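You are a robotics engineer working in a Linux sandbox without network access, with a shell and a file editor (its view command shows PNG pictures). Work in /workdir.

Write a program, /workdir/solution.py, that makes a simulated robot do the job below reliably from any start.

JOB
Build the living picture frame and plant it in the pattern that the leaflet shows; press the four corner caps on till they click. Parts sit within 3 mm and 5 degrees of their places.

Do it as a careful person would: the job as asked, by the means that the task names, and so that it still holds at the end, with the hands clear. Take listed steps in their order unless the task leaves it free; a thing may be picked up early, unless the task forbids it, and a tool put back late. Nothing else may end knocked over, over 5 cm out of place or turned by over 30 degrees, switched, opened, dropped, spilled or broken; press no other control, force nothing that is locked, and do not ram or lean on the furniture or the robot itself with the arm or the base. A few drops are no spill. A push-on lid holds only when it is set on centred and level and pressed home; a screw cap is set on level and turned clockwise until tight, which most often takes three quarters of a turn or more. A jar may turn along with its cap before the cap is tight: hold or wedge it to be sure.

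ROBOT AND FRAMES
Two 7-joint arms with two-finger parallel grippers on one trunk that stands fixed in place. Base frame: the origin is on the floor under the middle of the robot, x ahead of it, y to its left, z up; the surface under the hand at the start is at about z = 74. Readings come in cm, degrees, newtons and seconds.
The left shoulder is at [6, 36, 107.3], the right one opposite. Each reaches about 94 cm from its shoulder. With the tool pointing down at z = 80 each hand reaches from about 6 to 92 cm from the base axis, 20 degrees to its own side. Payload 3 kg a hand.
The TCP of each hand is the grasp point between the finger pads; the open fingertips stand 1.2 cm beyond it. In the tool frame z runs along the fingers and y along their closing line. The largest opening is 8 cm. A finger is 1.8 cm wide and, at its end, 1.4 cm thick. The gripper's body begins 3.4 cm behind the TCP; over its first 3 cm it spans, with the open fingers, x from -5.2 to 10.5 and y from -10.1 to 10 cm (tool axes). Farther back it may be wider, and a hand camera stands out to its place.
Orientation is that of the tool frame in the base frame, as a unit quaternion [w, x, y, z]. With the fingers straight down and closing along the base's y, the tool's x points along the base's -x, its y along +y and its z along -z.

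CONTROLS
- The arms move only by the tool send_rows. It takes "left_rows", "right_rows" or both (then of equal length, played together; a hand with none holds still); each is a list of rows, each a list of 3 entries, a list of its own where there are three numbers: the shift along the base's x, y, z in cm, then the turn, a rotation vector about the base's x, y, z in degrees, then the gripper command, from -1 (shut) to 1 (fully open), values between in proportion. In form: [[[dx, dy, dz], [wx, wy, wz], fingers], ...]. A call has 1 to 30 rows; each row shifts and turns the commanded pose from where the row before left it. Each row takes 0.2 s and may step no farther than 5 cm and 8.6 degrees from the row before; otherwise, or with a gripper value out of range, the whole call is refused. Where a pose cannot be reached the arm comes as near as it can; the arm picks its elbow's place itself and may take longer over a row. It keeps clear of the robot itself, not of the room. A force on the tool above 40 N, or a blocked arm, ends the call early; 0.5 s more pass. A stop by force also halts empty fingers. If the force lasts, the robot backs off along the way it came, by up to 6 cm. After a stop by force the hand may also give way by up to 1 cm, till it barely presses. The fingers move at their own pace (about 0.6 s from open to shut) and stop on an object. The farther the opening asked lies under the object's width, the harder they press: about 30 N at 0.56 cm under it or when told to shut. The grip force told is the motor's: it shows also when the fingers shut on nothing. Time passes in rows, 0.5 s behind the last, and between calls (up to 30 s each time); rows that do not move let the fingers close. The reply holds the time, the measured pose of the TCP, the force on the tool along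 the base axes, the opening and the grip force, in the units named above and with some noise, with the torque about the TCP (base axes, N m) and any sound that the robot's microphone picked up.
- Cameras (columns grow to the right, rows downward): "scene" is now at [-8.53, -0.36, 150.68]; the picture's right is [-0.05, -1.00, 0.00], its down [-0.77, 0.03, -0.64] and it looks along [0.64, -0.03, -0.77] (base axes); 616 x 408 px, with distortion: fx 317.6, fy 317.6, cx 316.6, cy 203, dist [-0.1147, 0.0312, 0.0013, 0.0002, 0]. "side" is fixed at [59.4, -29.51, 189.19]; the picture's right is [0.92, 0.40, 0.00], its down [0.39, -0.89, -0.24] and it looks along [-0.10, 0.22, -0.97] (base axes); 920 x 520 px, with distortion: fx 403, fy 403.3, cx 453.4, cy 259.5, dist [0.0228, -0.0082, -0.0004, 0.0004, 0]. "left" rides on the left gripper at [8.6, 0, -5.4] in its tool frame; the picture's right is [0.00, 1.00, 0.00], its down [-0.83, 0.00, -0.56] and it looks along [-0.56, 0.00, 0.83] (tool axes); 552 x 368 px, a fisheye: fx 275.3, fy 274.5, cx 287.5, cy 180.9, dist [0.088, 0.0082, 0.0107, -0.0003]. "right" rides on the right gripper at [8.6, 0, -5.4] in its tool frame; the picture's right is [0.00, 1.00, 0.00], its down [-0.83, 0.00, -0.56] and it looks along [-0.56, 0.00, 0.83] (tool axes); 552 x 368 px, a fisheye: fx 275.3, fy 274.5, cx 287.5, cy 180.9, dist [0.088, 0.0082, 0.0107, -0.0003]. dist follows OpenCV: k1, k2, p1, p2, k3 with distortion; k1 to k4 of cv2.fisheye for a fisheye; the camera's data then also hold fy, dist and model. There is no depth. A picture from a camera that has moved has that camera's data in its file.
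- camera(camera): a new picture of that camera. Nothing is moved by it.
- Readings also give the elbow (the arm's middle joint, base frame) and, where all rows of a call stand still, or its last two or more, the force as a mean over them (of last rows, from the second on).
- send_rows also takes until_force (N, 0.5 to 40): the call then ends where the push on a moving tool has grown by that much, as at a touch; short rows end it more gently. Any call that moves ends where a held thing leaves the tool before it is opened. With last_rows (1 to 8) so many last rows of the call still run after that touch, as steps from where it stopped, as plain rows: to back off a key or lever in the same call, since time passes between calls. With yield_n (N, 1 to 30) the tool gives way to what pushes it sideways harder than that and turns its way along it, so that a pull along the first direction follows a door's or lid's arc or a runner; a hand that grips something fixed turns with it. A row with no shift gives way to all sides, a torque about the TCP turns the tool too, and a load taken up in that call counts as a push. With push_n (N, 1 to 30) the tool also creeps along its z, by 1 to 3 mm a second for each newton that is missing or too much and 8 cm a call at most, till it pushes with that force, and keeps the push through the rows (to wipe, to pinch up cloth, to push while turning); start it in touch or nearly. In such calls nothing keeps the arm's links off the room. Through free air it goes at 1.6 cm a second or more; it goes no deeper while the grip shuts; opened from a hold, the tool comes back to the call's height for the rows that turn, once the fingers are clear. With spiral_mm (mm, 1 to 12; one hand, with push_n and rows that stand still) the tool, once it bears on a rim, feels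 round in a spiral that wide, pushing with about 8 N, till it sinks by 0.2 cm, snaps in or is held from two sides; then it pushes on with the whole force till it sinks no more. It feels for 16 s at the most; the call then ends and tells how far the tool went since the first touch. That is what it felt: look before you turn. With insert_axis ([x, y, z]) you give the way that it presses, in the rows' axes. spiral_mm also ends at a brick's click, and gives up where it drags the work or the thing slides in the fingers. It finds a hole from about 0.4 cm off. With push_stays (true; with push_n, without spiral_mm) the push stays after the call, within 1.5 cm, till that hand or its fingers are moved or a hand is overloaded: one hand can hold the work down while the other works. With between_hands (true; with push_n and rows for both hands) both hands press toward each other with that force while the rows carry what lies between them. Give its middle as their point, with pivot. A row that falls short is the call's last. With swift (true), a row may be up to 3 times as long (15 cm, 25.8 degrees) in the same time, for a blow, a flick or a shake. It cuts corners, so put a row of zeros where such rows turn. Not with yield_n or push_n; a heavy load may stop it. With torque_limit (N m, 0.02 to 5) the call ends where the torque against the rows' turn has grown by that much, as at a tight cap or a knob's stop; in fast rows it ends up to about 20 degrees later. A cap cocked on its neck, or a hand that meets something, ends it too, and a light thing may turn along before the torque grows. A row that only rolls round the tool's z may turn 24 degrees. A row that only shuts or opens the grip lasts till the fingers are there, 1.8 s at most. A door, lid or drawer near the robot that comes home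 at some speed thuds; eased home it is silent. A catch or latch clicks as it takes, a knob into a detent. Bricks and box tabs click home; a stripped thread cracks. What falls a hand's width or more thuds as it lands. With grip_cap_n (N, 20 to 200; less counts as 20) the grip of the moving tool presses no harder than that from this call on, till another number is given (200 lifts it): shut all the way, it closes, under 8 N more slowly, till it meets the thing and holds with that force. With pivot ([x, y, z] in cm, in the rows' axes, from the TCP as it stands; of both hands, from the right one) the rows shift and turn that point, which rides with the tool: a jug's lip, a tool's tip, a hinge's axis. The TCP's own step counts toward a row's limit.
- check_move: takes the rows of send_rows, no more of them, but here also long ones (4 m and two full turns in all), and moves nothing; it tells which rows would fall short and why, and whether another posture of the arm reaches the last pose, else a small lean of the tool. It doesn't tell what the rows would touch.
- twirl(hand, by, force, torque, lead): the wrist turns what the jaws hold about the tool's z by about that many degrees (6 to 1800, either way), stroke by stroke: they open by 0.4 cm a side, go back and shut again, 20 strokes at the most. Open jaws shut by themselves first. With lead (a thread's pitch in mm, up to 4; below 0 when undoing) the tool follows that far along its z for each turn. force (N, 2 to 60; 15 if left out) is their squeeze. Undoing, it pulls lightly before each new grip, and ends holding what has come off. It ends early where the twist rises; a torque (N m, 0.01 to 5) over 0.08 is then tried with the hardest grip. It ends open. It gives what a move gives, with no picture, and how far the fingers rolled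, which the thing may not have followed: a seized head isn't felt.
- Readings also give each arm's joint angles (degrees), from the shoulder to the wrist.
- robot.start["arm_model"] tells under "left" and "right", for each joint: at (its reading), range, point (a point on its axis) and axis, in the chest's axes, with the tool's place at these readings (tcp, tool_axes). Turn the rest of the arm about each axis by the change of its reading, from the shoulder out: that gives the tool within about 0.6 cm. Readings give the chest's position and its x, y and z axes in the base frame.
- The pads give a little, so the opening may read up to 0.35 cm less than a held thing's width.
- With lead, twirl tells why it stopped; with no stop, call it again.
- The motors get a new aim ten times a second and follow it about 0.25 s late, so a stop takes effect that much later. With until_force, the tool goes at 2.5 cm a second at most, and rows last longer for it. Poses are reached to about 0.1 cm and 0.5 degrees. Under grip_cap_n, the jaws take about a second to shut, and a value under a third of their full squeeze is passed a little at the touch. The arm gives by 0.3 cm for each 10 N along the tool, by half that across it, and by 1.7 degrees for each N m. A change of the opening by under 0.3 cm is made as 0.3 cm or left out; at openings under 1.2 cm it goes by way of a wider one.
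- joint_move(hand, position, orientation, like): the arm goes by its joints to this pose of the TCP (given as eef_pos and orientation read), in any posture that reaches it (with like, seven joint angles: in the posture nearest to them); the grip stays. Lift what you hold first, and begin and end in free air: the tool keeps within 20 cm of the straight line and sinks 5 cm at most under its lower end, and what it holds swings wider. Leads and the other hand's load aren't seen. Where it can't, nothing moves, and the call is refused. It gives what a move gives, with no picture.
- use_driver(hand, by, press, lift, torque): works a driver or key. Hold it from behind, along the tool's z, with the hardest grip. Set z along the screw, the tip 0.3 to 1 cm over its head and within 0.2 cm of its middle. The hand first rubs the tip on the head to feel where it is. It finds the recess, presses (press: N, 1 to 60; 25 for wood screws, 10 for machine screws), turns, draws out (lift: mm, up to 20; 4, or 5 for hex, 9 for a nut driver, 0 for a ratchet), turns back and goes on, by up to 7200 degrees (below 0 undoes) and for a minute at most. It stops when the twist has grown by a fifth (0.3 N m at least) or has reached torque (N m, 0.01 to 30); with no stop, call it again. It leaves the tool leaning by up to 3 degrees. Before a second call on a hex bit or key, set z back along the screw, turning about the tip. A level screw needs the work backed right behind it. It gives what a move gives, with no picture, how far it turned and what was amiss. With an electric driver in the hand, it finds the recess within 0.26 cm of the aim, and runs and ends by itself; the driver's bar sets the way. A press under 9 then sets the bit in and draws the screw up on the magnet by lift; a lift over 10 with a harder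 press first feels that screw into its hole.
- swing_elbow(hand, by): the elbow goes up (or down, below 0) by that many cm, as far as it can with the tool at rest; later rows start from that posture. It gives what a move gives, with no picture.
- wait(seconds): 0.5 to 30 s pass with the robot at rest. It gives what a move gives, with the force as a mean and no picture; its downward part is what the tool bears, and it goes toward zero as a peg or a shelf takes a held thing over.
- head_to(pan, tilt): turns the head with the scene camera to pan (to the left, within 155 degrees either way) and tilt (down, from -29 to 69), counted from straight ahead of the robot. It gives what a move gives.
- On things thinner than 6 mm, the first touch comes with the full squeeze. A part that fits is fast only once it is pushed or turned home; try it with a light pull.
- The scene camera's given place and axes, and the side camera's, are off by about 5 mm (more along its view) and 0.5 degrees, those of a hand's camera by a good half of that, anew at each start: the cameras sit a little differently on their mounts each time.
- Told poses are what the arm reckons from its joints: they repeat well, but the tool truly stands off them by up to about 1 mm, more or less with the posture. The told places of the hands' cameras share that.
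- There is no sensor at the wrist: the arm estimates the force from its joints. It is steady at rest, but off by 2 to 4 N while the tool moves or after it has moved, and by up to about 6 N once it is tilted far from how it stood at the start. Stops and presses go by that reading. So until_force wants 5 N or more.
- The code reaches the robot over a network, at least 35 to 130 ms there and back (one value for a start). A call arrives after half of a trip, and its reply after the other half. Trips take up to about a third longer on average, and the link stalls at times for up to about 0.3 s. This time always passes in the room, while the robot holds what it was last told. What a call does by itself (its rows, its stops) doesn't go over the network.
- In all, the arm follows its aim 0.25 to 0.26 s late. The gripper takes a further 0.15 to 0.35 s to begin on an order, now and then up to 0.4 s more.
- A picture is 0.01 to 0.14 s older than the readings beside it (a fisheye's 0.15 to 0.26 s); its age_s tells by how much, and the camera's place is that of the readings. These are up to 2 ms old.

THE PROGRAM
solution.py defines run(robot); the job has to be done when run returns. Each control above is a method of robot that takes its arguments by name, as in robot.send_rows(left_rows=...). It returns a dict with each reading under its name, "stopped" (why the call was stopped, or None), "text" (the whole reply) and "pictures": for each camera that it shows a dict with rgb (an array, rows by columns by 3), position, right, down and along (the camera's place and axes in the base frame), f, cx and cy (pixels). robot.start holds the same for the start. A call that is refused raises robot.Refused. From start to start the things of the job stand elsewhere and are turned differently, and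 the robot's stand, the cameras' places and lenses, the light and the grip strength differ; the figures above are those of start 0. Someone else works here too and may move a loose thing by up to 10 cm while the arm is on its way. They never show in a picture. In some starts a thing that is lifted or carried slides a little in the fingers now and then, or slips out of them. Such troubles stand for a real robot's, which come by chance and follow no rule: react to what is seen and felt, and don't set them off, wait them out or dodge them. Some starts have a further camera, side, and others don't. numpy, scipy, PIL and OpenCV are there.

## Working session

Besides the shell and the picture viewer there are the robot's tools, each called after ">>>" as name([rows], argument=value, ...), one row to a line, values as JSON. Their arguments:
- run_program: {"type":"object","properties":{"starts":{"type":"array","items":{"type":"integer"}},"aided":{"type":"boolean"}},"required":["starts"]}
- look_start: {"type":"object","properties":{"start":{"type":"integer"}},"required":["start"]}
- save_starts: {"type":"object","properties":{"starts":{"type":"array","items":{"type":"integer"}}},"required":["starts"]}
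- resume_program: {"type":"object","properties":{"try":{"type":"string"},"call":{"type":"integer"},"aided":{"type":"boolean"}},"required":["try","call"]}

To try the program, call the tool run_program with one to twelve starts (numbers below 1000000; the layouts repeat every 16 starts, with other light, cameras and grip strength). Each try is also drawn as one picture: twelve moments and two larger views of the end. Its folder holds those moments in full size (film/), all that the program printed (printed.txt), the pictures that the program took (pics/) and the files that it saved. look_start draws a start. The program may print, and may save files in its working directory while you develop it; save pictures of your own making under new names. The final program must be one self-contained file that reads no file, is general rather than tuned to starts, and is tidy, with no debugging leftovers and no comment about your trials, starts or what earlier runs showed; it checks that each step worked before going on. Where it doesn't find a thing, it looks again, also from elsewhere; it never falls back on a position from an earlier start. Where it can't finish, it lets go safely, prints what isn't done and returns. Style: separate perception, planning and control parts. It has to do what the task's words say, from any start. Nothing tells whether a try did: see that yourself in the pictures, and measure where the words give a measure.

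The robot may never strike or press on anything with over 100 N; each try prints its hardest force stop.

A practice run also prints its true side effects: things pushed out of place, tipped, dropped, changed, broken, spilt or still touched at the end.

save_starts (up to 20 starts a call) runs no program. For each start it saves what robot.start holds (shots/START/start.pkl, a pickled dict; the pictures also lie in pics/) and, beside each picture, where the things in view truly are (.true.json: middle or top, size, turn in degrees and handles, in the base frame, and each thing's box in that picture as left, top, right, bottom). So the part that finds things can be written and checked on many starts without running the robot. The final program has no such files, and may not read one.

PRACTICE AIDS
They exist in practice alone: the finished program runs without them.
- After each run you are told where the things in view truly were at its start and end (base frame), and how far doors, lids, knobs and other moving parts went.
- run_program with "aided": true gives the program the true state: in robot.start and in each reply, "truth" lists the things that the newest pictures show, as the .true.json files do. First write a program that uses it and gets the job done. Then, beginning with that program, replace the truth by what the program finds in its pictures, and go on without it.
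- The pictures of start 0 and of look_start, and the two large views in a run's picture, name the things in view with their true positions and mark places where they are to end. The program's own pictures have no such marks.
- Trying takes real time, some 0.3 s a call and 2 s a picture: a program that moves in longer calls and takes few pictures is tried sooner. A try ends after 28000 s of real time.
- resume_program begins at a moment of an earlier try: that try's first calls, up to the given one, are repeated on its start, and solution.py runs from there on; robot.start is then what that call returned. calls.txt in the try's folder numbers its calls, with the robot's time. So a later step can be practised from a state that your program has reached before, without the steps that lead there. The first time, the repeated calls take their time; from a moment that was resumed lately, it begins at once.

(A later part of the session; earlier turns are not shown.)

```bash
cd /workdir; cat src/45_find.py src/50_scene.py
```

```text
# ======================================================================
# Perception: finding the parts
# ======================================================================

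VOXEL = 0.4
FOUND = 0.55                      # the least support for a part that is taken as found
CONFIRMED = 0.7                   # and for one that needs no second search
LOOSE = (1, 1, 1, 12, 12, 12)     # spreads of a part's pose: in any attitude,
RESTING = (1, 1, 0.05, 0.3, 0.3, 8)  # and flat on the ground


@dataclass(eq=False)
class Part:
    kind: Kind
    pose: np.ndarray
    plant: str = ""

    @property
    def boxes(self):
        return self.kind.solid.moved(self.pose)

    @property
    def place(self):
        return self.pose[:3, 3]

    @property
    def tilt(self):
        return angle_between(self.pose[:3, 2], Z)


def boxes_of(parts):
    return Boxes.union(part.boxes for part in parts)


def grounded(bench, kind, poses):
    poses = poses.copy()
    poses[..., 2, 3] = bench.ground(poses[..., :3, 3]) + kind.depth(poses)
    return poses


def laid_flat(bench, kind, pose):
    """The nearest pose that lies flat on the ground."""
    upward = max([*pose[:3, :3].T, *-pose[:3, :3].T], key=lambda axis: axis[2])
    return grounded(bench, kind, turned_in_place(pose, swing(upward, Z)))


def levelled(bench, kind, pose):
    """The pose flat on the ground that this one is close to, or None."""
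    flat = laid_flat(bench, kind, pose)
    tilt = np.linalg.norm(rotation_vector(flat @ inverse(pose)))
    return flat if tilt < 2 + 28 / kind.half[0] and distance(flat, pose) < 0.45 else None


class Hull:
    """A block of space, carved by several views down to where parts may be."""

    def __init__(self, bench, views, low, high):
        self.bench, self.views, self.low = bench, views, np.r_[low, bench.level - 2.4]
        self.shape = np.ceil(np.r_[np.subtract(high, low), 10.5] / VOXEL).astype(int)
        self.points = (np.indices(self.shape).reshape(3, -1).T * VOXEL + self.low).astype(np.float32)
        self.above = self.points[:, 2] > bench.ground(self.points) - VOXEL / 2
        blocks = np.array_split(self.points, 16)
        self.lookups = [np.concatenate([self.pixels_of(view, block) for block in blocks]) for view in views]
        self.seen = sum((lookup >= 0).astype(np.float32) for lookup in self.lookups)

    def pixels_of(self, view, points):
        """The index of the pixel that shows each point, or -1."""
        pixels = view.project(points)
        framed = view.frames(pixels)
        lookup = np.where(framed, np.round(pixels) @ (1, view.rgb.shape[1]), 0).astype(np.int32)
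        clear = framed & view.unobstructed.ravel()[lookup] & ~self.bench.screen.hide(view.pose[:3, 3], points)
        return np.where(clear, lookup, -1)

    def evidence(self, kind, known):
        """Near 1 where the views show this material unexplained, and below 0 where they see past."""
        alike = boxes_of(part for part in known if part.kind.materials == kind.materials)
        if kind.materials == BOARD.materials:
            alike += BOARD.body.moved(self.bench.board) + self.bench.stands
        total, explained = np.zeros(len(self.points), np.float32), alike.grown(0.1) + self.bench.screen
        for view, lookup in zip(self.views, self.lookups):
            vote = view.material(*kind.materials) * ~view.silhouette(explained) - 2 * view.material(*BACKGROUND)
            total += np.append(vote, 0).astype(np.float32)[lookup]
        return np.clip(total / np.maximum(self.seen, 2), -1, 1) * self.above

    def rate(self, evidence, kind, poses):
        """How well the evidence fills the part's body at each pose and ends round it."""
        points, weights = probes(kind)
        cells = np.clip(np.round((carry(poses, points) - self.low) / VOXEL).astype(int), 0, self.shape - 1)
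        values = evidence.reshape(self.shape)[cells[..., 0], cells[..., 1], cells[..., 2]]
        return np.where(weights > 0, values, np.maximum(values, 0)) @ weights

    def propose(self, kind, known, random):
        """A few distinct poses that suit the evidence."""
        evidence = self.evidence(kind, known)
        seeds = np.flatnonzero(evidence > 0.3)
        seeds = seeds[~boxes_of(known).grown(0.3).contain(self.points[seeds])]
        if not len(seeds):
            return []
        count, odds = int(1500 * kind.half[0]), evidence[seeds].astype(float) ** 3
        places = self.points[random.choice(seeds, count, p=odds / odds.sum())]
        rest = random.integers(len(kind.rests), size=count)
        poses = turned_in_place(make_pose(kind.rests[rest, :3, :3], places), turn(Z, random.uniform(0, 360, count)))
        poses[count // 5:] = grounded(self.bench, kind, poses[count // 5:])
        rating = np.concatenate([self.rate(evidence, kind, block) for block in np.array_split(poses, count // 1000)])
        proposals = []
        for _ in range(12):
            best = rating.argmax()
            proposals.append(self.improve(evidence, kind, poses[best], random))
            near = np.linalg.norm(poses[:, :3, 3] - poses[best, :3, 3], axis=1) < 1.0 + 0.15 * kind.half[0]
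            rating[near & (rest == rest[best])] = -np.inf
        proposals.sort(key=lambda entry: -entry[0])
        return [pose for value, pose in proposals[:6] if value > max(0.1, proposals[0][0] - 0.3)]

    def improve(self, evidence, kind, pose, random):
        reach = np.r_[0.3 + 0.06 * kind.half[0], 0.35, 0.35, 4, 20 / (2 + kind.half[0]), 40 / (2 + kind.half[0])]
        for scale in np.geomspace(1.3, 0.3, 8):
            steps = random.normal(size=(80, 6)) * reach * scale * (random.random((80, 6)) < 0.6)
            steps[0] = 0
            trials = pose @ small_motion(steps)
            rating = self.rate(evidence, kind, trials)
            pose = trials[rating.argmax()]
        return rating.max(), pose


@cache
def probes(kind):
    """Points in and just round a part's body, weighted for and against."""
    points = np.random.default_rng(0).uniform(-1, 1, (4000, 3)) * (kind.half + 1.0)
    count = int(30 + 5 * kind.half[0])
    inside = points[kind.body.grown(-0.15).contain(points)][:count]
    around = points[kind.body.grown(1.0).contain(points) & ~kind.solid.grown(0.35).contain(points)][:count]
    return np.r_[inside, around], np.r_[np.full(len(inside), 1 / len(inside)), np.full(len(around), -0.7 / len(around))]


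def best_views(kind, pose, views, blockers):
    """The views that show most of a part, and largest."""
    points = carry(pose, kind.edges[::5, 0])
    merit = np.array([view.shows(points, blockers).mean() / distance(view.pose, pose) for view in views])
    return [views[index] for index in np.argsort(-merit)[:5] if merit[index] > 0.25 * merit.max()]


def refine(bench, kind, guess, views, blockers):
    """The support and the pose of a part near the guess; flat on the ground where the pictures allow that."""
    pose = fit_pose(kind, guess, views, LOOSE, (8, 5, 4), (3, 2), blockers)
    score, flat = support(kind, pose, views, blockers), levelled(bench, kind, pose)
    if flat is not None:
        flat = fit_pose(kind, flat, views, RESTING, (), (3, 2, 1.5), blockers)
        flat_score = support(kind, flat, views, blockers) + 0.04
        if flat_score > score:
            return flat_score, flat
    return score, pose


def look_alikes(bench, kind, pose):
    """Other poses at about the same place, which a fit cannot reach by small steps."""
    if kind.is_slat:
        lift = shift(0, 0, (pose - grounded(bench, kind, pose))[2, 3])
        rolled = [lift @ grounded(bench, kind, pose @ turn(X, angle)) for angle in (90, 180, 270)]
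        return rolled + [pose @ shift(along, 0, 0) for along in (-0.8, 0.8)]
    upright = make_pose(place=pose[:3, 3])
    turned = [upright @ turn(Z, yaw) for yaw in range(0, 360 // kind.symmetry, 30)] + [pose @ turn(X, 180)]
    return [grounded(bench, kind, pose) for pose in turned]


def find_part(hull, kind, known, random):
    """One more part of this kind, beyond the known ones, or None."""
    bench, others, fits = hull.bench, boxes_of(known), []
    for guess in hull.propose(kind, known, random):
        blockers = (others + bench.screen).near(guess[:3, 3], 25)
        if views := best_views(kind, guess, hull.views, blockers):
            score, pose = refine(bench, kind, guess, views, blockers)
            if kind.body.clearance(others, pose[None])[0] > -0.4:
                fits.append((score, pose, views, blockers))
    if not fits:
        return None
    score, pose, views, blockers = max(fits, key=lambda fit: fit[0])
    rivals = [refine(bench, kind, guess, views, blockers) for guess in look_alikes(bench, kind, pose)]
    score, pose = max([(score, pose), *rivals], key=lambda fit: fit[0])
    return Part(kind, pose) if score > FOUND else None


def leaf_colour(plug, views, blockers):
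    points = carry(plug.pose, np.concatenate([circle(0.8, 0, 0, z, 8) for z in (3.0, 3.6)]))
    colours = [sample(view.colours(), view.project(points[view.shows(points, blockers)]))
               for view in best_views(PLUG, plug.pose, views, blockers)]
    return np.median(np.concatenate([[(*GREY, 0)], *colours]), axis=0)


def soil_share(plug, views, blockers):
    """How much of the rim of a plug's top looks like soil."""
    points, hidden = carry(plug.pose, rounded_square(1.95, 0.5, 1.5)), blockers + PLUG.crown.moved(plug.pose)
    shares = np.concatenate([sample(view.material("soil"), view.project(points[view.shows(points, hidden)]))
                             for view in views])
    return shares.sum() / max(len(shares), 3)
# ======================================================================
# Perception: keeping track of the parts
# ======================================================================

PLACE_LIMITS = (0.3, 5.0)   # how far from its slot a part may sit, in cm and degrees
PLAY = 0.06   # the sides are set this far outwards on their pins, which leaves room for what goes between them


@dataclass(eq=False)
class Slot:
    """A place in the finished picture, in the board's frame, and the part that has been seen to sit there."""
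    kind: Kind
    pose: np.ndarray
    plant: str = ""
    part: Part = None
    tried: bool = False
    clicked: bool = False

    @property
    def done(self):
        return self.part is not None and (self.clicked or self.kind is not CAP)

    def takes(self, part):
        return part.kind is self.kind and part.plant == self.plant

    @property
    def catches(self):
        """The heights over the seat at which the part might have stuck."""
        return (1.2, 2.2) if self.kind is PLUG else (0.0, 0.4, 0.9)

    def misfit(self, board, pose):
        """How far a pose lies from this place, and by what angle it is turned."""
        offset = inverse(board @ self.pose) @ pose
        angles = np.linalg.norm(rotation_vector(offset @ self.kind.twins), axis=1)
        return np.linalg.norm(offset[:3, 3]), angle_between(offset[:3, 2], Z) if self.kind is CAP else angles.min()

    def holds(self, board, pose):
        """Whether a part at this pose sits here. A plug that is down in its cell has no room to sit otherwise."""
        return bool(np.less(self.misfit(board, pose), (0.8, 15) if self.kind is PLUG else PLACE_LIMITS).all())

    def __str__(self):
        return f"{self.plant} {self.kind.name} at x {self.pose[0, 3]:.1f}, y {self.pose[1, 3]:.1f} of the board".strip()


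def leaflet_steps(pattern):
    """The slots, step by step in the leaflet's order."""
    across = turn(Z, 90)
    return [
        [Slot(LONG_SIDE, shift(side * (PIN_X + PLAY), 0, LONG_SIDE.half[2]) @ across) for side in (1, -1)],
        [Slot(SHORT_SIDE, shift(0, side * (PIN_Y + PLAY), SHORT_SIDE.half[2])) for side in (1, -1)],
        [Slot(CAP, shift(x, y, FRAME_HEIGHT + CAP.half[2])) for x, y in PINS],
        [Slot(LONG_DIVIDER, shift(0, 0, LONG_DIVIDER.half[2] - GROOVE_DEPTH) @ across)],
        [Slot(SHORT_DIVIDER, shift(0, y, SHORT_DIVIDER.half[2])) for y in (0, CELL_PITCH, -CELL_PITCH)],
        [Slot(PLUG, shift(x, y, PLUG.half[2]), plant) for (x, y), plant in zip(CELLS, pattern)],
    ]


class Scene:
    """The bench, the parts that have been found on it and the slots that they have been put into."""

    def __init__(self, bench):
        self.bench = bench
        self.parts, self.pattern, self.steps, self.slots = [], [], [], []

    def adopt(self, pattern):
        self.pattern, self.steps = pattern, leaflet_steps(pattern)
        self.slots = [slot for step in self.steps for slot in step]

    @property
    def loose(self):
        return [part for part in self.parts if all(slot.part is not part for slot in self.slots)]

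    @property
    def open_slots(self):
        """What is left to do in the first step that is not finished."""
        return next((slots for step in self.steps if (slots := [slot for slot in step if not slot.done])), [])

    def missing(self, kind):
        return kind.count - sum(part.kind is kind for part in self.parts)

    def seat(self, slot, part):
        slot.part, part.pose = part, self.bench.board @ slot.pose
        if part not in self.parts:
            self.parts.append(part)

    def move_board(self, board):
        self.bench.board = board
        for slot in self.slots:
            if slot.part:
                self.seat(slot, slot.part)

    def forget(self, part):
        self.parts = [other for other in self.parts if other is not part]

    def blockers(self, without=None):
        """What may hide a part from a camera."""
        pins = BOARD.crown.moved(self.bench.board)
        return boxes_of(part for part in self.parts if part is not without) + self.bench.screen + pins

    def obstacles(self, without=None):
        """What the hand must keep clear of; the tips of leaves may be brushed."""
        return self.bench.solids + Boxes.union((part.kind.body + part.kind.crown.grown(-0.35)).moved(part.pose)
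                                               for part in self.parts if part is not without)

    def search(self, views, low, high):
        """Brings the list of parts up to date between two corners."""
        for part in self.loose:
            if (part.place[:2] > low + 3).all() and (part.place[:2] < high - 3).all():
                self.confirm(part, views)
        self.review_slots(views)
        hull, random = Hull(self.bench, views, low, high), np.random.default_rng(len(views))
        for kind in (LONG_SIDE, SHORT_SIDE, LONG_DIVIDER, SHORT_DIVIDER, PLUG, CAP):
            while self.missing(kind) and (part := find_part(hull, kind, self.parts, random)):
                self.parts.append(part)
        self.name_plugs(views)
        for slot, part in itertools.product(self.open_slots, self.loose):
            if not slot.part and slot.takes(part) and slot.holds(self.bench.board, part.pose):
                self.seat(slot, part)

    def confirm(self, part, views):
        """Drops a part that the views should show well but do not bear out."""
        blockers = self.blockers(part)
        near = [view for view in best_views(part.kind, part.pose, views, blockers) if distance(view.pose, part.pose) < 45]
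        if len(near) > 1 and sum(Trace(part.kind, part.pose, view, blockers).outline.sum() for view in near) > 30:
            score, pose = refine(self.bench, part.kind, part.pose, near, blockers)
            if score < CONFIRMED:
                self.forget(part)
            elif small_size(inverse(part.pose) @ pose) > 0.3:
                part.pose = pose

    def review_slots(self, views):
        """Looks whether a missing part sits in one of the slots that were thought to be empty."""
        for slot in self.open_slots:
            part = Part(slot.kind, self.bench.board @ slot.pose, slot.plant)
            wanted = sum(other.takes(part) for other in self.slots) > sum(map(slot.takes, self.parts))
            near = [view for view in views if distance(view.pose, part.pose) < 38 and view.shows(part.place[None])[0]]
            if slot.tried and not slot.part and wanted and near and self.examine(slot, part, near, self.bench.board):
                self.seat(slot, part)

    def name_plugs(self, views):
        plugs = [part for part in self.parts if part.kind is PLUG]
        left = Counter(self.pattern) - Counter(plug.plant for plug in plugs)
        if new := [plug for plug in plugs if not plug.plant]:
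            colours = [leaf_colour(plug, views, self.blockers(plug)) for plug in new]
            for plug, plant in zip(new, name_plants(colours, list(left.elements()))):
                plug.plant = plant
                if not plant:
                    self.forget(plug)

    def track(self, part, view, cover=Boxes()):
        """Corrects a part's pose from a close picture; tells whether the part is still there."""
        kind, blockers = part.kind, (self.blockers(part) + cover).near(part.place, 20)
        flat = levelled(self.bench, kind, part.pose)
        resting = flat is not None and np.allclose(flat[2], part.pose[2], atol=0.06)
        spread = RESTING if resting else (0.6, 0.6, 0.15, *np.full(2, 14 / kind.half[0]), 6)
        fits = [fit_pose(kind, part.pose @ shift(along, 0, 0), [view], spread, (14, 8, 5), (4, 3, 2), blockers)
                for along in ((0, -0.6, 0.6) if kind.is_slat else (0,))]
        scores = [support(kind, pose, [view], blockers, expected=True) - 0.03 * distance(pose, part.pose) for pose in fits]
        if max(scores) < FOUND:
            return False
        part.pose = fits[np.argmax(scores)]
        return True

    def stranger_near(self, point, view):
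        """Whether the picture shows something within a hand's reach of this point that no known part accounts for."""
        grid = plane_grid(shift(*point[:2], self.bench.ground(point)), 7.5, 7.5, 0.25)
        pixels = view.project(grid)
        fixed = BOARD.solid.moved(self.bench.board) + self.bench.stands
        known = view.silhouette((self.blockers() + fixed).grown(0.7).near(point, 25))
        strange = view.material("red", "pale", "soil", "brass") * (view.unobstructed & ~known)
        patch = np.uint8(view.frames(pixels) & (sample(strange, pixels) > 0.6))
        return bool(cv2.erode(patch, np.ones((5, 5))).any())

    @property
    def assembly(self):
        """The board with the slats that sit on it, as one model."""
        built = [(BOARD, np.eye(4))] + [(slot.kind, slot.pose) for slot in self.slots if slot.part and slot.kind.is_slat]
        edges = np.concatenate([kind.edges @ pose[:3, :3].T + np.outer((1, 0, 0, 0), pose[:3, 3]) for kind, pose in built])
        body = Boxes.union(kind.body.moved(pose) for kind, pose in built)
        return Kind("frame", ("pale", "red") if len(built) > 1 else ("pale",), 1, edges, body, (), 0.0, crown=BOARD.crown)

    def board_in(self, views, board, unsure=Boxes()):
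        """The board's pose as close pictures have it, leaving an unsure region out; None if it is not about there."""
        model = self.assembly
        others = [part for part in self.parts if part in self.loose or not part.kind.is_slat]
        blockers = boxes_of(others).grown(0.25) + unsure
        fits = [fit_pose(model, board, views, (0.06, 0.06, 0.01, 0.02, 0.02, 0.12), (), (4, 3, 2), blockers),
                fit_pose(model, board, views, (0.4, 0.4, 0.01, 0.02, 0.02, 1.5), (), (9, 6, 4, 3, 2), blockers)]
        scores = np.array([support(model, pose, views, blockers, expected=True) for pose in fits]) + (0.08, 0)
        return fits[scores.argmax()] if scores.max() > 0.4 else None

    def board_among(self, views, board):
        """The board's pose in pictures from several sides, wherever it has got to; or None."""
        model, level = self.assembly, board[2, 3]
        blockers = boxes_of(part for part in self.loose).grown(0.25)
        guesses = [board] + [raised(pose, level - pose[2, 3]) for pose in map(spot_board, views) if pose is not None]
        fits = [fit_pose(model, guess, views, (2, 2, 0.01, 0.02, 0.02, 6), borders, (6, 4, 3, 2), blockers)
                for guess in guesses for borders in ((), (24, 14, 8))]
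        best = max(fits, key=lambda pose: support(model, pose, views, blockers, expected=True))
        return self.board_in(views, best)

    def track_held(self, part, view):
        """Corrects the pose of a held part where the picture shows that it has slid between the pads."""
        kind, in_tool = part.kind, inverse(view.tool) @ part.pose
        square = max(0.4, 1 / kind.half[0])
        firm = (0.03, 0.02, 0.015, square, square, square) if kind is CAP else (0.1, 0.03, 0.05, square, 1, square)
        pose = fit_pose(kind, part.pose, [view], firm, (), (4, 3, 2), pivot=view.tool)
        fits = [(support(kind, pose, [view], expected=True) + 0.08, pose)]
        for slide, sink, pitch in itertools.product((0, -0.7, 0.7), (0, 0.6), (0, -10, 10)):
            guess = view.tool @ shift(slide, 0, sink) @ turn(Y, pitch) @ in_tool
            pose = fit_pose(kind, guess, [view], (0.4, 0.03, 0.3, square, 5, square), (16, 7), (6, 3, 2), pivot=view.tool)
            slid = small_size(inverse(part.pose) @ pose)
            fits.append((support(kind, pose, [view], expected=True) - 0.02 * slid, pose))
        score, pose = max(fits, key=lambda fit: fit[0])
        if score > 0.35:
            part.pose = pose

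    def examine(self, slot, part, views, board):
        """Whether the pictures show the part sitting in the slot; its pose is set to their best fit."""
        kind, blockers = slot.kind, self.blockers(part).grown(-0.05) + BOARD.body.grown(-0.05).moved(board)
        seat = board @ slot.pose
        spread = (0.3, 0.3, 0.3, *np.full(3, max(1.5, 8 / kind.half[0])))
        guesses = [(0.0, (0.12, 0.12, 0.03, 0.5, 0.5, 2), 0.12)] + [(rise, spread, 0.0) for rise in slot.catches]
        fits = [fit_pose(kind, raised(seat, rise), views, spread, (), (5, 3, 2), blockers) for rise, spread, _ in guesses]
        scores = [support(kind, pose, views, blockers, expected=True) + guess[2] for pose, guess in zip(fits, guesses)]
        part.pose = fits[np.argmax(scores)]
        if kind is PLUG:
            leaves = leaf_colour(Part(PLUG, seat), views, Boxes())
            there = name_plants([leaves], PLANTS) == [slot.plant] and soil_share(part, views, blockers) > 0.3
        else:
            there = max(scores) > 0.5
        return there and slot.holds(board, part.pose)
```

```bash
cd /workdir; cat src/60_plan.py
```

```text
# ======================================================================
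# Planning
# ======================================================================

HOVER = 6.5             # how far the open hand stays back from a part for the last look
CARRY_LEVEL = 6.8       # of a carried part's lowest point, over the board
PLUG_DROPS = (2.3, 2.8)  # the fingers do not fit into a cell, so a plug is let go this far over its seat
LEAST_GAP = 0.1
HANDS_APART = 1.0


def tool_attitude(yaw, pitch=0.0):
    return turn(Z, yaw) @ turn(Y, pitch) @ POINTING_DOWN


def drawn_back(poses, length=HOVER):
    return poses @ shift(0, 0, -length)


class Reach:
    """What one arm can do, by a simple model: a sphere for the wrist and a range for the tool's roll."""

    def __init__(self, shoulder):
        self.shoulder, self.side = np.asarray(shoulder, float), np.sign(shoulder[1])

    def yaw_and_roll(self, poses):
        """The tool's yaw, counted so that the arm can follow it, and the roll that it asks of the wrist."""
        out = drawn_back(poses, 20.7)[..., :3, 3] - self.shoulder
        bearing = np.degrees(np.arctan2(out[..., 1], out[..., 0]))
        axes = poses @ POINTING_DOWN.T
        yaw = np.degrees(np.arctan2(axes[..., 1, 0] - axes[..., 0, 1], axes[..., 0, 0] + axes[..., 1, 1]))
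        roll = (yaw - bearing + 45 * self.side + 180) % 360 - 180 - 45 * self.side
        return bearing + roll, roll

    def strain(self, poses):
        """A cost for each tool pose, endless where the arm cannot take it."""
        out = drawn_back(poses, 20.7)[..., :3, 3] - self.shoulder
        axial = (out * poses[..., :3, 2]).sum(-1)
        stretch = np.hypot(axial, np.sqrt((out * out).sum(-1) - axial ** 2) - 8.8)
        roll, tilt = self.yaw_and_roll(poses)[1], angle_between(poses[..., :3, 2], -Z)
        cost = ((stretch - np.clip(stretch, 28, 65)) / 3.5) ** 2 + (roll / 140) ** 2 + (tilt / 25) ** 2
        possible = (stretch > 23.5) & (stretch < 70.8) & (np.abs(roll + 45 * self.side) < 152) & (tilt < 56)
        return np.where(possible, cost, np.inf)

    def sweep(self, waypoints):
        """Closely spaced poses along straight lines through the waypoints."""
        yaws = self.yaw_and_roll(np.array(waypoints))[0]
        states = np.array([np.r_[pose[:3, 3], rotation_vector(pose @ inverse(tool_attitude(yaw))), yaw]
                           for pose, yaw in zip(waypoints, yaws)])
        dense = [states[:1]]
        for start, end in zip(states, states[1:]):
            count = int(max(np.linalg.norm((end - start)[:3]), np.linalg.norm((end - start)[3:]) / 3)) + 1
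            dense.append(np.linspace(start, end, count + 1)[1:])
        dense = np.concatenate(dense)
        return small_motion(dense[:, :6]) @ tool_attitude(dense[:, 6])


def find_route(reach, start, goal, body, obstacles, inner_x):
    """A free path for the hand and its load: straight, over the top, or round by the robot's side."""
    top = max(start[2, 3], goal[2, 3])
    for rise, inward in [(None, False), *itertools.product((0, 3, 7), (False, True)), (14, True), (22, False)]:
        via = [] if rise is None else [raised(pose, top + rise - pose[2, 3]) for pose in (start, goal)]
        if inward:
            via[1:1] = [shift(min(inner_x - pose[0, 3], 0), 0, 0) @ pose for pose in via]
        path = reach.sweep([start, *via, goal])
        gaps = body.clearance(obstacles, path, 2.5)
        wanted = np.min([gaps[end] - 0.15 + 0.25 * np.linalg.norm(path[:, :3, 3] - path[end, :3, 3], axis=1)
                         for end in (0, -1)], axis=0)
        strain = reach.strain(path)
        if (gaps >= np.minimum(wanted, 1.0)).all() and (np.isfinite(strain).all() or not np.isfinite(strain[0])):
            return path
    return None


def vantage(reach, target, span, yaw, pitch, obstacles):
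    """A tool pose whose camera looks at the target from about this direction and distance, or None."""
    for extra, turned, lowered in sorted(itertools.product((0, 4, 9), (1, 0.6, 0.2), (0, 10, 20, 30, 40)),
                                         key=lambda change: 2 * change[0] + 50 * (1 - change[1]) + change[2]):
        camera = make_pose((tool_attitude(yaw * turned, pitch - lowered) @ CAMERA_MOUNT)[:3, :3], target)
        pose = drawn_back(camera, span + extra) @ inverse(CAMERA_MOUNT)
        if reach.strain(pose) < 7 and hand_boxes(8.0).clearance(obstacles, pose[None])[0] > 1.5:
            return pose
    return None


@dataclass(eq=False)
class Grips:
    """The ways to hold a part across one of its widths: tool poses in its frame, and what speaks against each."""
    width: float
    tools: np.ndarray
    costs: np.ndarray


@cache
def grips_of(kind):
    closings = [[Y]] if kind is PLUG else [[Y], [Z, -Z]]
    return [grips_across(kind, axes) for axes in closings]


def grips_across(kind, closings):
    width = 2 * kind.half @ np.abs(closings[0])
    count = int((kind.half[0] - 0.9) / 0.7)
    offsets = 0.7 * np.arange(-count, count + 1) if kind.is_slat else np.array([0, -0.35, 0.35]) * kind.half[0]
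    tools, costs = [], []
    for closing, lean, (rank, bite) in itertools.product(closings, range(0, 360, 10), enumerate(kind.bites)):
        approach = carry(turn(closing, lean), X)
        if abs(approach[0]) > (0.7 if kind.is_slat else 0.0 if closing[2] else 1.0) + 1e-6:
            continue
        surface = np.min(kind.half / np.maximum(np.abs(approach), 1e-6))
        axes = np.array([np.cross(closing, approach), closing, approach]).T
        sideways, reluctance = (X, 0.2) if kind.is_slat else (axes[:, 0], 4.0)
        for offset in offsets:
            tools.append(make_pose(axes, offset * sideways + approach * (bite - FINGERTIP - surface)))
            costs.append(0.5 * rank + reluctance * offset ** 2 / kind.half[0])
    tools, costs = np.array(tools), np.array(costs)
    pads = [plane_grid(shift(0, side * (width / 2 - 0.3), 0.3) @ turn(X, 90), 0.8, 0.8, 0.2).reshape(-1, 3)
            for side in (-1, 1)]
    contact = np.min([kind.body.contain(carry(tools, pad).reshape(-1, 3)).reshape(len(tools), -1).mean(1)
                      for pad in pads], axis=0)
    end_unseen = carry(inverse(tools), kind.body.corners().reshape(-1, 3))[..., 0].max(1) > 8.35
    costs += 1.0 - contact / contact.max() + 4.0 * end_unseen
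    keep = (contact > 0.3 * contact.max()) & ((PALM + CAMERA_BODY).clearance(kind.solid, tools) > 0.15)
    return Grips(width, tools[keep], costs[keep])


@dataclass(eq=False)
class Leg:
    """One hand's share in moving a part: how it holds the part, and where it takes it."""
    arm: "Arm"
    grasp: np.ndarray
    width: float
    opening: float
    goal: np.ndarray
    cost: float
    skew: float = 0.0

    def tool_at(self, part):
        return part.pose @ turn(X, self.skew) @ self.grasp


def release_opening(kind, width):
    return width + (0.45 if kind is PLUG else 0.9)


def rate_grips(reach, grips, poses, opening, obstacles):
    """For each pose of a part and each grip, what it costs to have the hand there and to come and go."""
    tools = poses[:, None] @ grips.tools
    stages = (tools, drawn_back(tools), raised(tools, HOVER))
    costs, downward = np.full(tools.shape[:2], np.inf), tools[..., 2, 2] < -0.5
    costs[downward] = np.max([reach.strain(stage[downward]) for stage in stages], axis=0)
    near, hand = obstacles.near(poses[:, :3, 3].mean(0), 45), hand_boxes(opening)
    for stage in stages:
        fit = np.isfinite(costs)
        gaps = hand.clearance(near, stage[fit], 1.0)
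        costs[fit] += np.where(gaps > LEAST_GAP, 0.25 / (np.abs(gaps) + 0.15) - 0.25 / 1.15, np.inf)
    return costs


def pick_options(arm, part, grips, obstacles):
    """For each grip: the cost of taking the part so, the twin of its pose that is meant, and the opening.

    A slat at the end of the arm's reach is taken askew; the closing fingers then tip it a little.
    """
    kind = part.kind
    ways = [(0, 2.2, 0.0), (0, 1.3, 0.4), (0, 0.7, 1.2)]
    if kind.is_slat and np.linalg.norm((part.place - arm.reach.shoulder)[:2]) > 76:
        ways += [(skew, 3.0, abs(skew) / 6) for skew in (-20, -14, -8, 8, 14, 20)]
    skews, margins, _ = np.array(ways).T
    costs = np.concatenate([rate_grips(arm.reach, grips, part.pose @ turn(X, skew) @ kind.twins,
                                       grips.width + margin, obstacles) + extra for skew, margin, extra in ways])
    way, twin = np.divmod(costs.argmin(0), kind.symmetry)
    return costs.min(0) + grips.costs, kind.twins[twin], grips.width + margins[way], skews[way]


def place_options(arm, kind, grips, goals, obstacles):
    """For each grip: the cost of setting the part down so, and the goal that suits it."""
    poses, extras = map(np.array, zip(*goals))
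    costs = rate_grips(arm.reach, grips, poses, release_opening(kind, grips.width), obstacles) + extras[:, None]
    return costs.min(0), poses[costs.argmin(0)]


def plan_direct(arms, part, goals, obstacles):
    """The best single leg that takes a part to one of the goals, each a pose with a cost; or None."""
    legs = []
    for arm, grips in itertools.product(arms, grips_of(part.kind)):
        taking, twins, openings, skews = pick_options(arm, part, grips, obstacles)
        if np.isfinite(taking).any():
            placing, poses = place_options(arm, part.kind, grips, goals, obstacles)
            best = (taking + placing).argmin()
            crossing = np.maximum(-arm.reach.side * part.place[1], 0) / 6
            legs.append(Leg(arm, twins[best] @ grips.tools[best], grips.width, openings[best],
                            poses[best] @ inverse(twins[best]), (taking + placing)[best] + crossing, skews[best]))
    return min((leg for leg in legs if np.isfinite(leg.cost)), key=lambda leg: leg.cost, default=None)


def plan_handover(arms, part, goals, obstacles, meeting):
    """Two legs that roll a slat over by passing it from hand to hand at the meeting point; or None."""
    kind, plans = part.kind, []
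    for (giver, taker), (given, taken) in itertools.product((arms, arms[::-1]), itertools.permutations(grips_of(kind))):
        taking, twins, openings, skews = pick_options(giver, part, given, obstacles)
        placing, poses = place_options(taker, kind, taken, goals, obstacles)
        if not (np.isfinite(taking).any() and np.isfinite(placing).any()):
            continue
        opening = taken.width + 2.2
        for yaw, roll in itertools.product((0, 180), (45, 135, 225, 315)):
            middle = shift(meeting) @ turn(Z, yaw) @ turn(X, roll)
            costs = []
            for arm, grips, cost in ((giver, given, taking), (taker, taken, placing + taken.costs)):
                tools = middle @ grips.tools
                costs.append(cost + np.where(tools[:, 1, 2] * arm.reach.side < 0, arm.reach.strain(tools), np.inf))
            seconds = np.flatnonzero(np.isfinite(costs[1]))
            for first in np.argsort(costs[0])[:min(40, np.isfinite(costs[0]).sum()) * bool(len(seconds))]:
                other = hand_boxes(given.width + 2.2).moved(given.tools[first])
                gaps = hand_boxes(opening).clearance(other, taken.tools[seconds], 3.0)
                totals = costs[0][first] + costs[1][seconds] + np.where(gaps > HANDS_APART, 3.0 - gaps, np.inf)
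                second, twin = seconds[totals.argmin()], twins[first]
                plans.append([Leg(giver, twin @ given.tools[first], given.width, openings[first],
                                  middle @ inverse(twin), totals.min(), skews[first]),
                              Leg(taker, twin @ taken.tools[second], taken.width, opening,
                                  poses[second] @ inverse(twin), 0.0)])
    return min((legs for legs in plans if np.isfinite(legs[0].cost)), key=lambda legs: legs[0].cost, default=None)


def slot_goals(slot, board):
    drops = PLUG_DROPS if slot.kind is PLUG else (0.0,)
    return [(raised(board @ slot.pose @ twin, drop), 2.0 * rank)
            for rank, drop in enumerate(drops) for twin in slot.kind.twins]


def free_spots(scene, part):
    """Poses of the part upright on free places of the mat, those near the board and the robot first."""
    bench, kind, obstacles = scene.bench, part.kind, scene.obstacles(part)
    x0, x1, y0, y1 = np.add(bench.mat, (5, -5, 6, -6))
    spots = np.array([bench.site @ shift(x, y, kind.half[2] - BOARD_THICKNESS) @ turn(Z, yaw)
                      for x in np.arange(x0, x1, 2.0) for y in np.arange(y0, y1, 2.0)
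                      for yaw in ((0, 90) if kind.is_slat else (0,))])
    room = Boxes([shift(0, 0, 2.5)], [(kind.half[0] + 1.5, 4.2, 2.2 + kind.half[2])]) if kind.is_slat \
        else Boxes([shift(0, 0, 2.5)], [(kind.half[0] + 2.5, kind.half[0] + 2.5, 2.2 + kind.half[2])])
    spots = spots[room.clearance(obstacles, spots, 0.5) > 0]
    local = carry(inverse(bench.site), spots[:, :3, 3])
    ends = carry(inverse(bench.site) @ spots, np.array([X, -X]) * kind.half[0])[..., 0]
    order = np.argsort(np.hypot(local[:, 0] + 8, 0.5 * local[:, 1]) + 0.2 * np.abs(spots[:, 1, 3] - part.place[1]))
    chosen = []
    for spot in spots[order][ends[order].min(1) > bench.mat[0] + 1]:
        if len(chosen) < 8 and all(distance(spot, other) > 6 for other in chosen):
            chosen.append(spot)
    return chosen


def resting_goals(bench, part, spot):
    """Ways to leave a part on a spot so that it ends upright, or at least nearer to that."""
    kind = part.kind
    if kind.is_slat:
        rolls = (90, -90) if part.tilt > 135 else (0,)
        attitudes = [(twin @ turn(X, roll), 0.0) for twin in kind.twins for roll in rolls]
    else:
        tilts = (90, 100, 110, 120) if part.tilt > 135 else (0, 10, 20, 30) if part.tilt > 30 else (0,)
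        attitudes = [(turn(Z, yaw) @ turn(Y, side * tilt), 0.8 * rank)
                     for yaw in range(0, 360, 45) for rank, tilt in enumerate(tilts) for side in (-1, 1)]
    return [(grounded(bench, kind, spot @ attitude), cost) for attitude, cost in attitudes]


def shifting_goals(bench, part, spot):
    """Ways to leave a part on a spot with the same side up; flat if the hand can manage that."""
    goals = []
    for pose, cost in ((laid_flat(bench, part.kind, part.pose), 0.0), (part.pose, 3.0)):
        turned = turned_in_place(make_pose(pose[:3, :3], spot[:3, 3]), turn(Z, np.arange(0, 360, 15)))
        goals += [(goal, cost) for goal in grounded(bench, part.kind, turned)
                  if not part.kind.is_slat or abs(unit(goal[:2, 0]) @ spot[:2, 0]) > 0.99]
    return goals


@dataclass(eq=False)
class Transfer:
    """How a part is to be moved: into a slot, or without one to a better place or attitude."""
    part: Part
    legs: list
    slot: Slot = None


@dataclass(eq=False)
class Press:
    """How a part that stands in the mouth of its slot is to be pushed home with the shut fingertips."""
    part: Part
    arm: "Arm"
    tool: np.ndarray
    slot: Slot


def plan_straight_in(scene, arms, pairs):
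    for slot in dict.fromkeys(slot for slot, _ in pairs):
        plans = [Transfer(part, [leg], slot) for own, part in pairs if own is slot and part.tilt < 45
                 and (leg := plan_direct(arms, part, slot_goals(slot, scene.bench.board), scene.obstacles(part)))]
        if plans:
            return min(plans, key=lambda plan: plan.legs[0].cost)
    return None


def plan_by_stages(scene, arms, slot, part):
    """The first move for a part that one hand cannot take into its slot in one go; or None."""
    bench = scene.bench
    meeting = (np.clip(bench.board[0, 3] - 12, 46, 54), 0.0, bench.level + 15)
    goals, obstacles = slot_goals(slot, bench.board), scene.obstacles(part)
    rolled = part.kind.is_slat and part.tilt > 45
    if rolled and (legs := plan_handover(arms, part, goals, obstacles, meeting)):
        return Transfer(part, legs, slot)
    spots = (spot for spot in free_spots(scene, part) if plan_direct(arms, Part(part.kind, spot), goals, obstacles))
    for spot in itertools.islice(spots, 3):
        resting = resting_goals(bench, part, spot)
        if rolled and (legs := plan_handover(arms, part, resting, obstacles, meeting)):
            return Transfer(part, legs)
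        if not rolled and (leg := plan_direct(arms, part, resting, obstacles)):
            return Transfer(part, [leg])
    return None


def plan_shift(scene, arms, part):
    """A move that takes a part, as it lies, to a free spot; or None."""
    for spot in [spot for spot in free_spots(scene, part) if distance(spot, part.pose) > 3][:4]:
        if leg := plan_direct(arms, part, shifting_goals(scene.bench, part, spot), scene.obstacles(part)):
            return Transfer(part, [leg])
    return None


def plan_press(scene, arms, slot, part):
    """A push on the highest place of a part's top, if the part stands in the mouth of this slot; or None."""
    offset = (part.pose - scene.bench.board @ slot.pose)[:3, 3]
    if np.linalg.norm(offset[:2]) > 1.2 or offset[2] > 2.5 or part.tilt > 35:
        return None
    x, y, z = part.kind.half
    spots = rectangle(x - 0.4, y - 0.4, z) if part.kind is PLUG else rectangle(max(x - 2.5, 0), 0, z)
    point = max(carry(part.pose, spots), key=lambda spot: spot[2])
    poses = np.array([drawn_back(shift(point) @ tool_attitude(yaw, pitch), FINGERTIP + 0.016 * abs(pitch))
                      for yaw in range(-90, 91, 15) for pitch in (0, -10, -20, -30)])
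    gaps = hand_boxes(0.0).clearance(scene.obstacles(part), raised(poses, 0.4), 1.0)
    costs = np.array([arm.reach.strain(raised(poses, 4)) + arm.reach.strain(poses) for arm in arms])
    costs += np.where(gaps > LEAST_GAP, 1.0 - gaps, np.inf)
    arm, pose = np.unravel_index(costs.argmin(), costs.shape)
    return Press(part, arms[arm], poses[pose], slot) if np.isfinite(costs.min()) else None


def lies_in_the_way(scene, part):
    """Whether a loose part rests on the board, on the frame or on a part that is wanted now."""
    loose = scene.loose
    beneath = boxes_of(other for other in scene.parts if other is not part
                       and (other not in loose or any(slot.takes(other) for slot in scene.open_slots)))
    beneath += BOARD.solid.moved(scene.bench.board)
    return part.kind.body.clearance(beneath, raised(part.pose, -0.8)[None])[0] < -0.4


def candidate_plans(scene, arms):
    """What could be done next, the most pressing first; None stands for what cannot be done."""
    yield from (plan_press(scene, arms, slot, slot.part) for slot in scene.open_slots if slot.part)
    in_the_way = sorted((part for part in scene.loose if lies_in_the_way(scene, part)), key=lambda part: -part.place[2])
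    for parts in [[part] for part in in_the_way] + [scene.loose]:
        pairs = [(slot, part) for slot in scene.open_slots for part in parts if not slot.part and slot.takes(part)]
        yield plan_straight_in(scene, arms, pairs)
        yield from (plan_press(scene, arms, slot, part) for slot, part in pairs)
        first_slots = {part: slot for slot, part in reversed(pairs)}
        yield from (plan_by_stages(scene, arms, slot, part) for part, slot in first_slots.items())
        yield from (plan_shift(scene, arms, part) for part in (parts if len(parts) == 1 else first_slots))


def plan_next(scene, arms):
    return next(filter(None, candidate_plans(scene, arms)), None)


def plan_lay_down(scene, arm):
    """Where the hand can leave the part that it holds: on a free spot, or else right under it."""
    part, hand = arm.load, hand_boxes(arm.width + 0.9)
    options = [goal for spot in free_spots(scene, part) for goal in shifting_goals(scene.bench, part, spot)]
    goals, costs = map(np.array, zip(*options, (grounded(scene.bench, part.kind, part.pose), 20.0)))
    gaps = hand.clearance(scene.obstacles(part), goals @ arm.grasp, 0.5)
    return goals[np.argmin(costs + arm.reach.strain(goals @ arm.grasp) - 20 * gaps)]
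```

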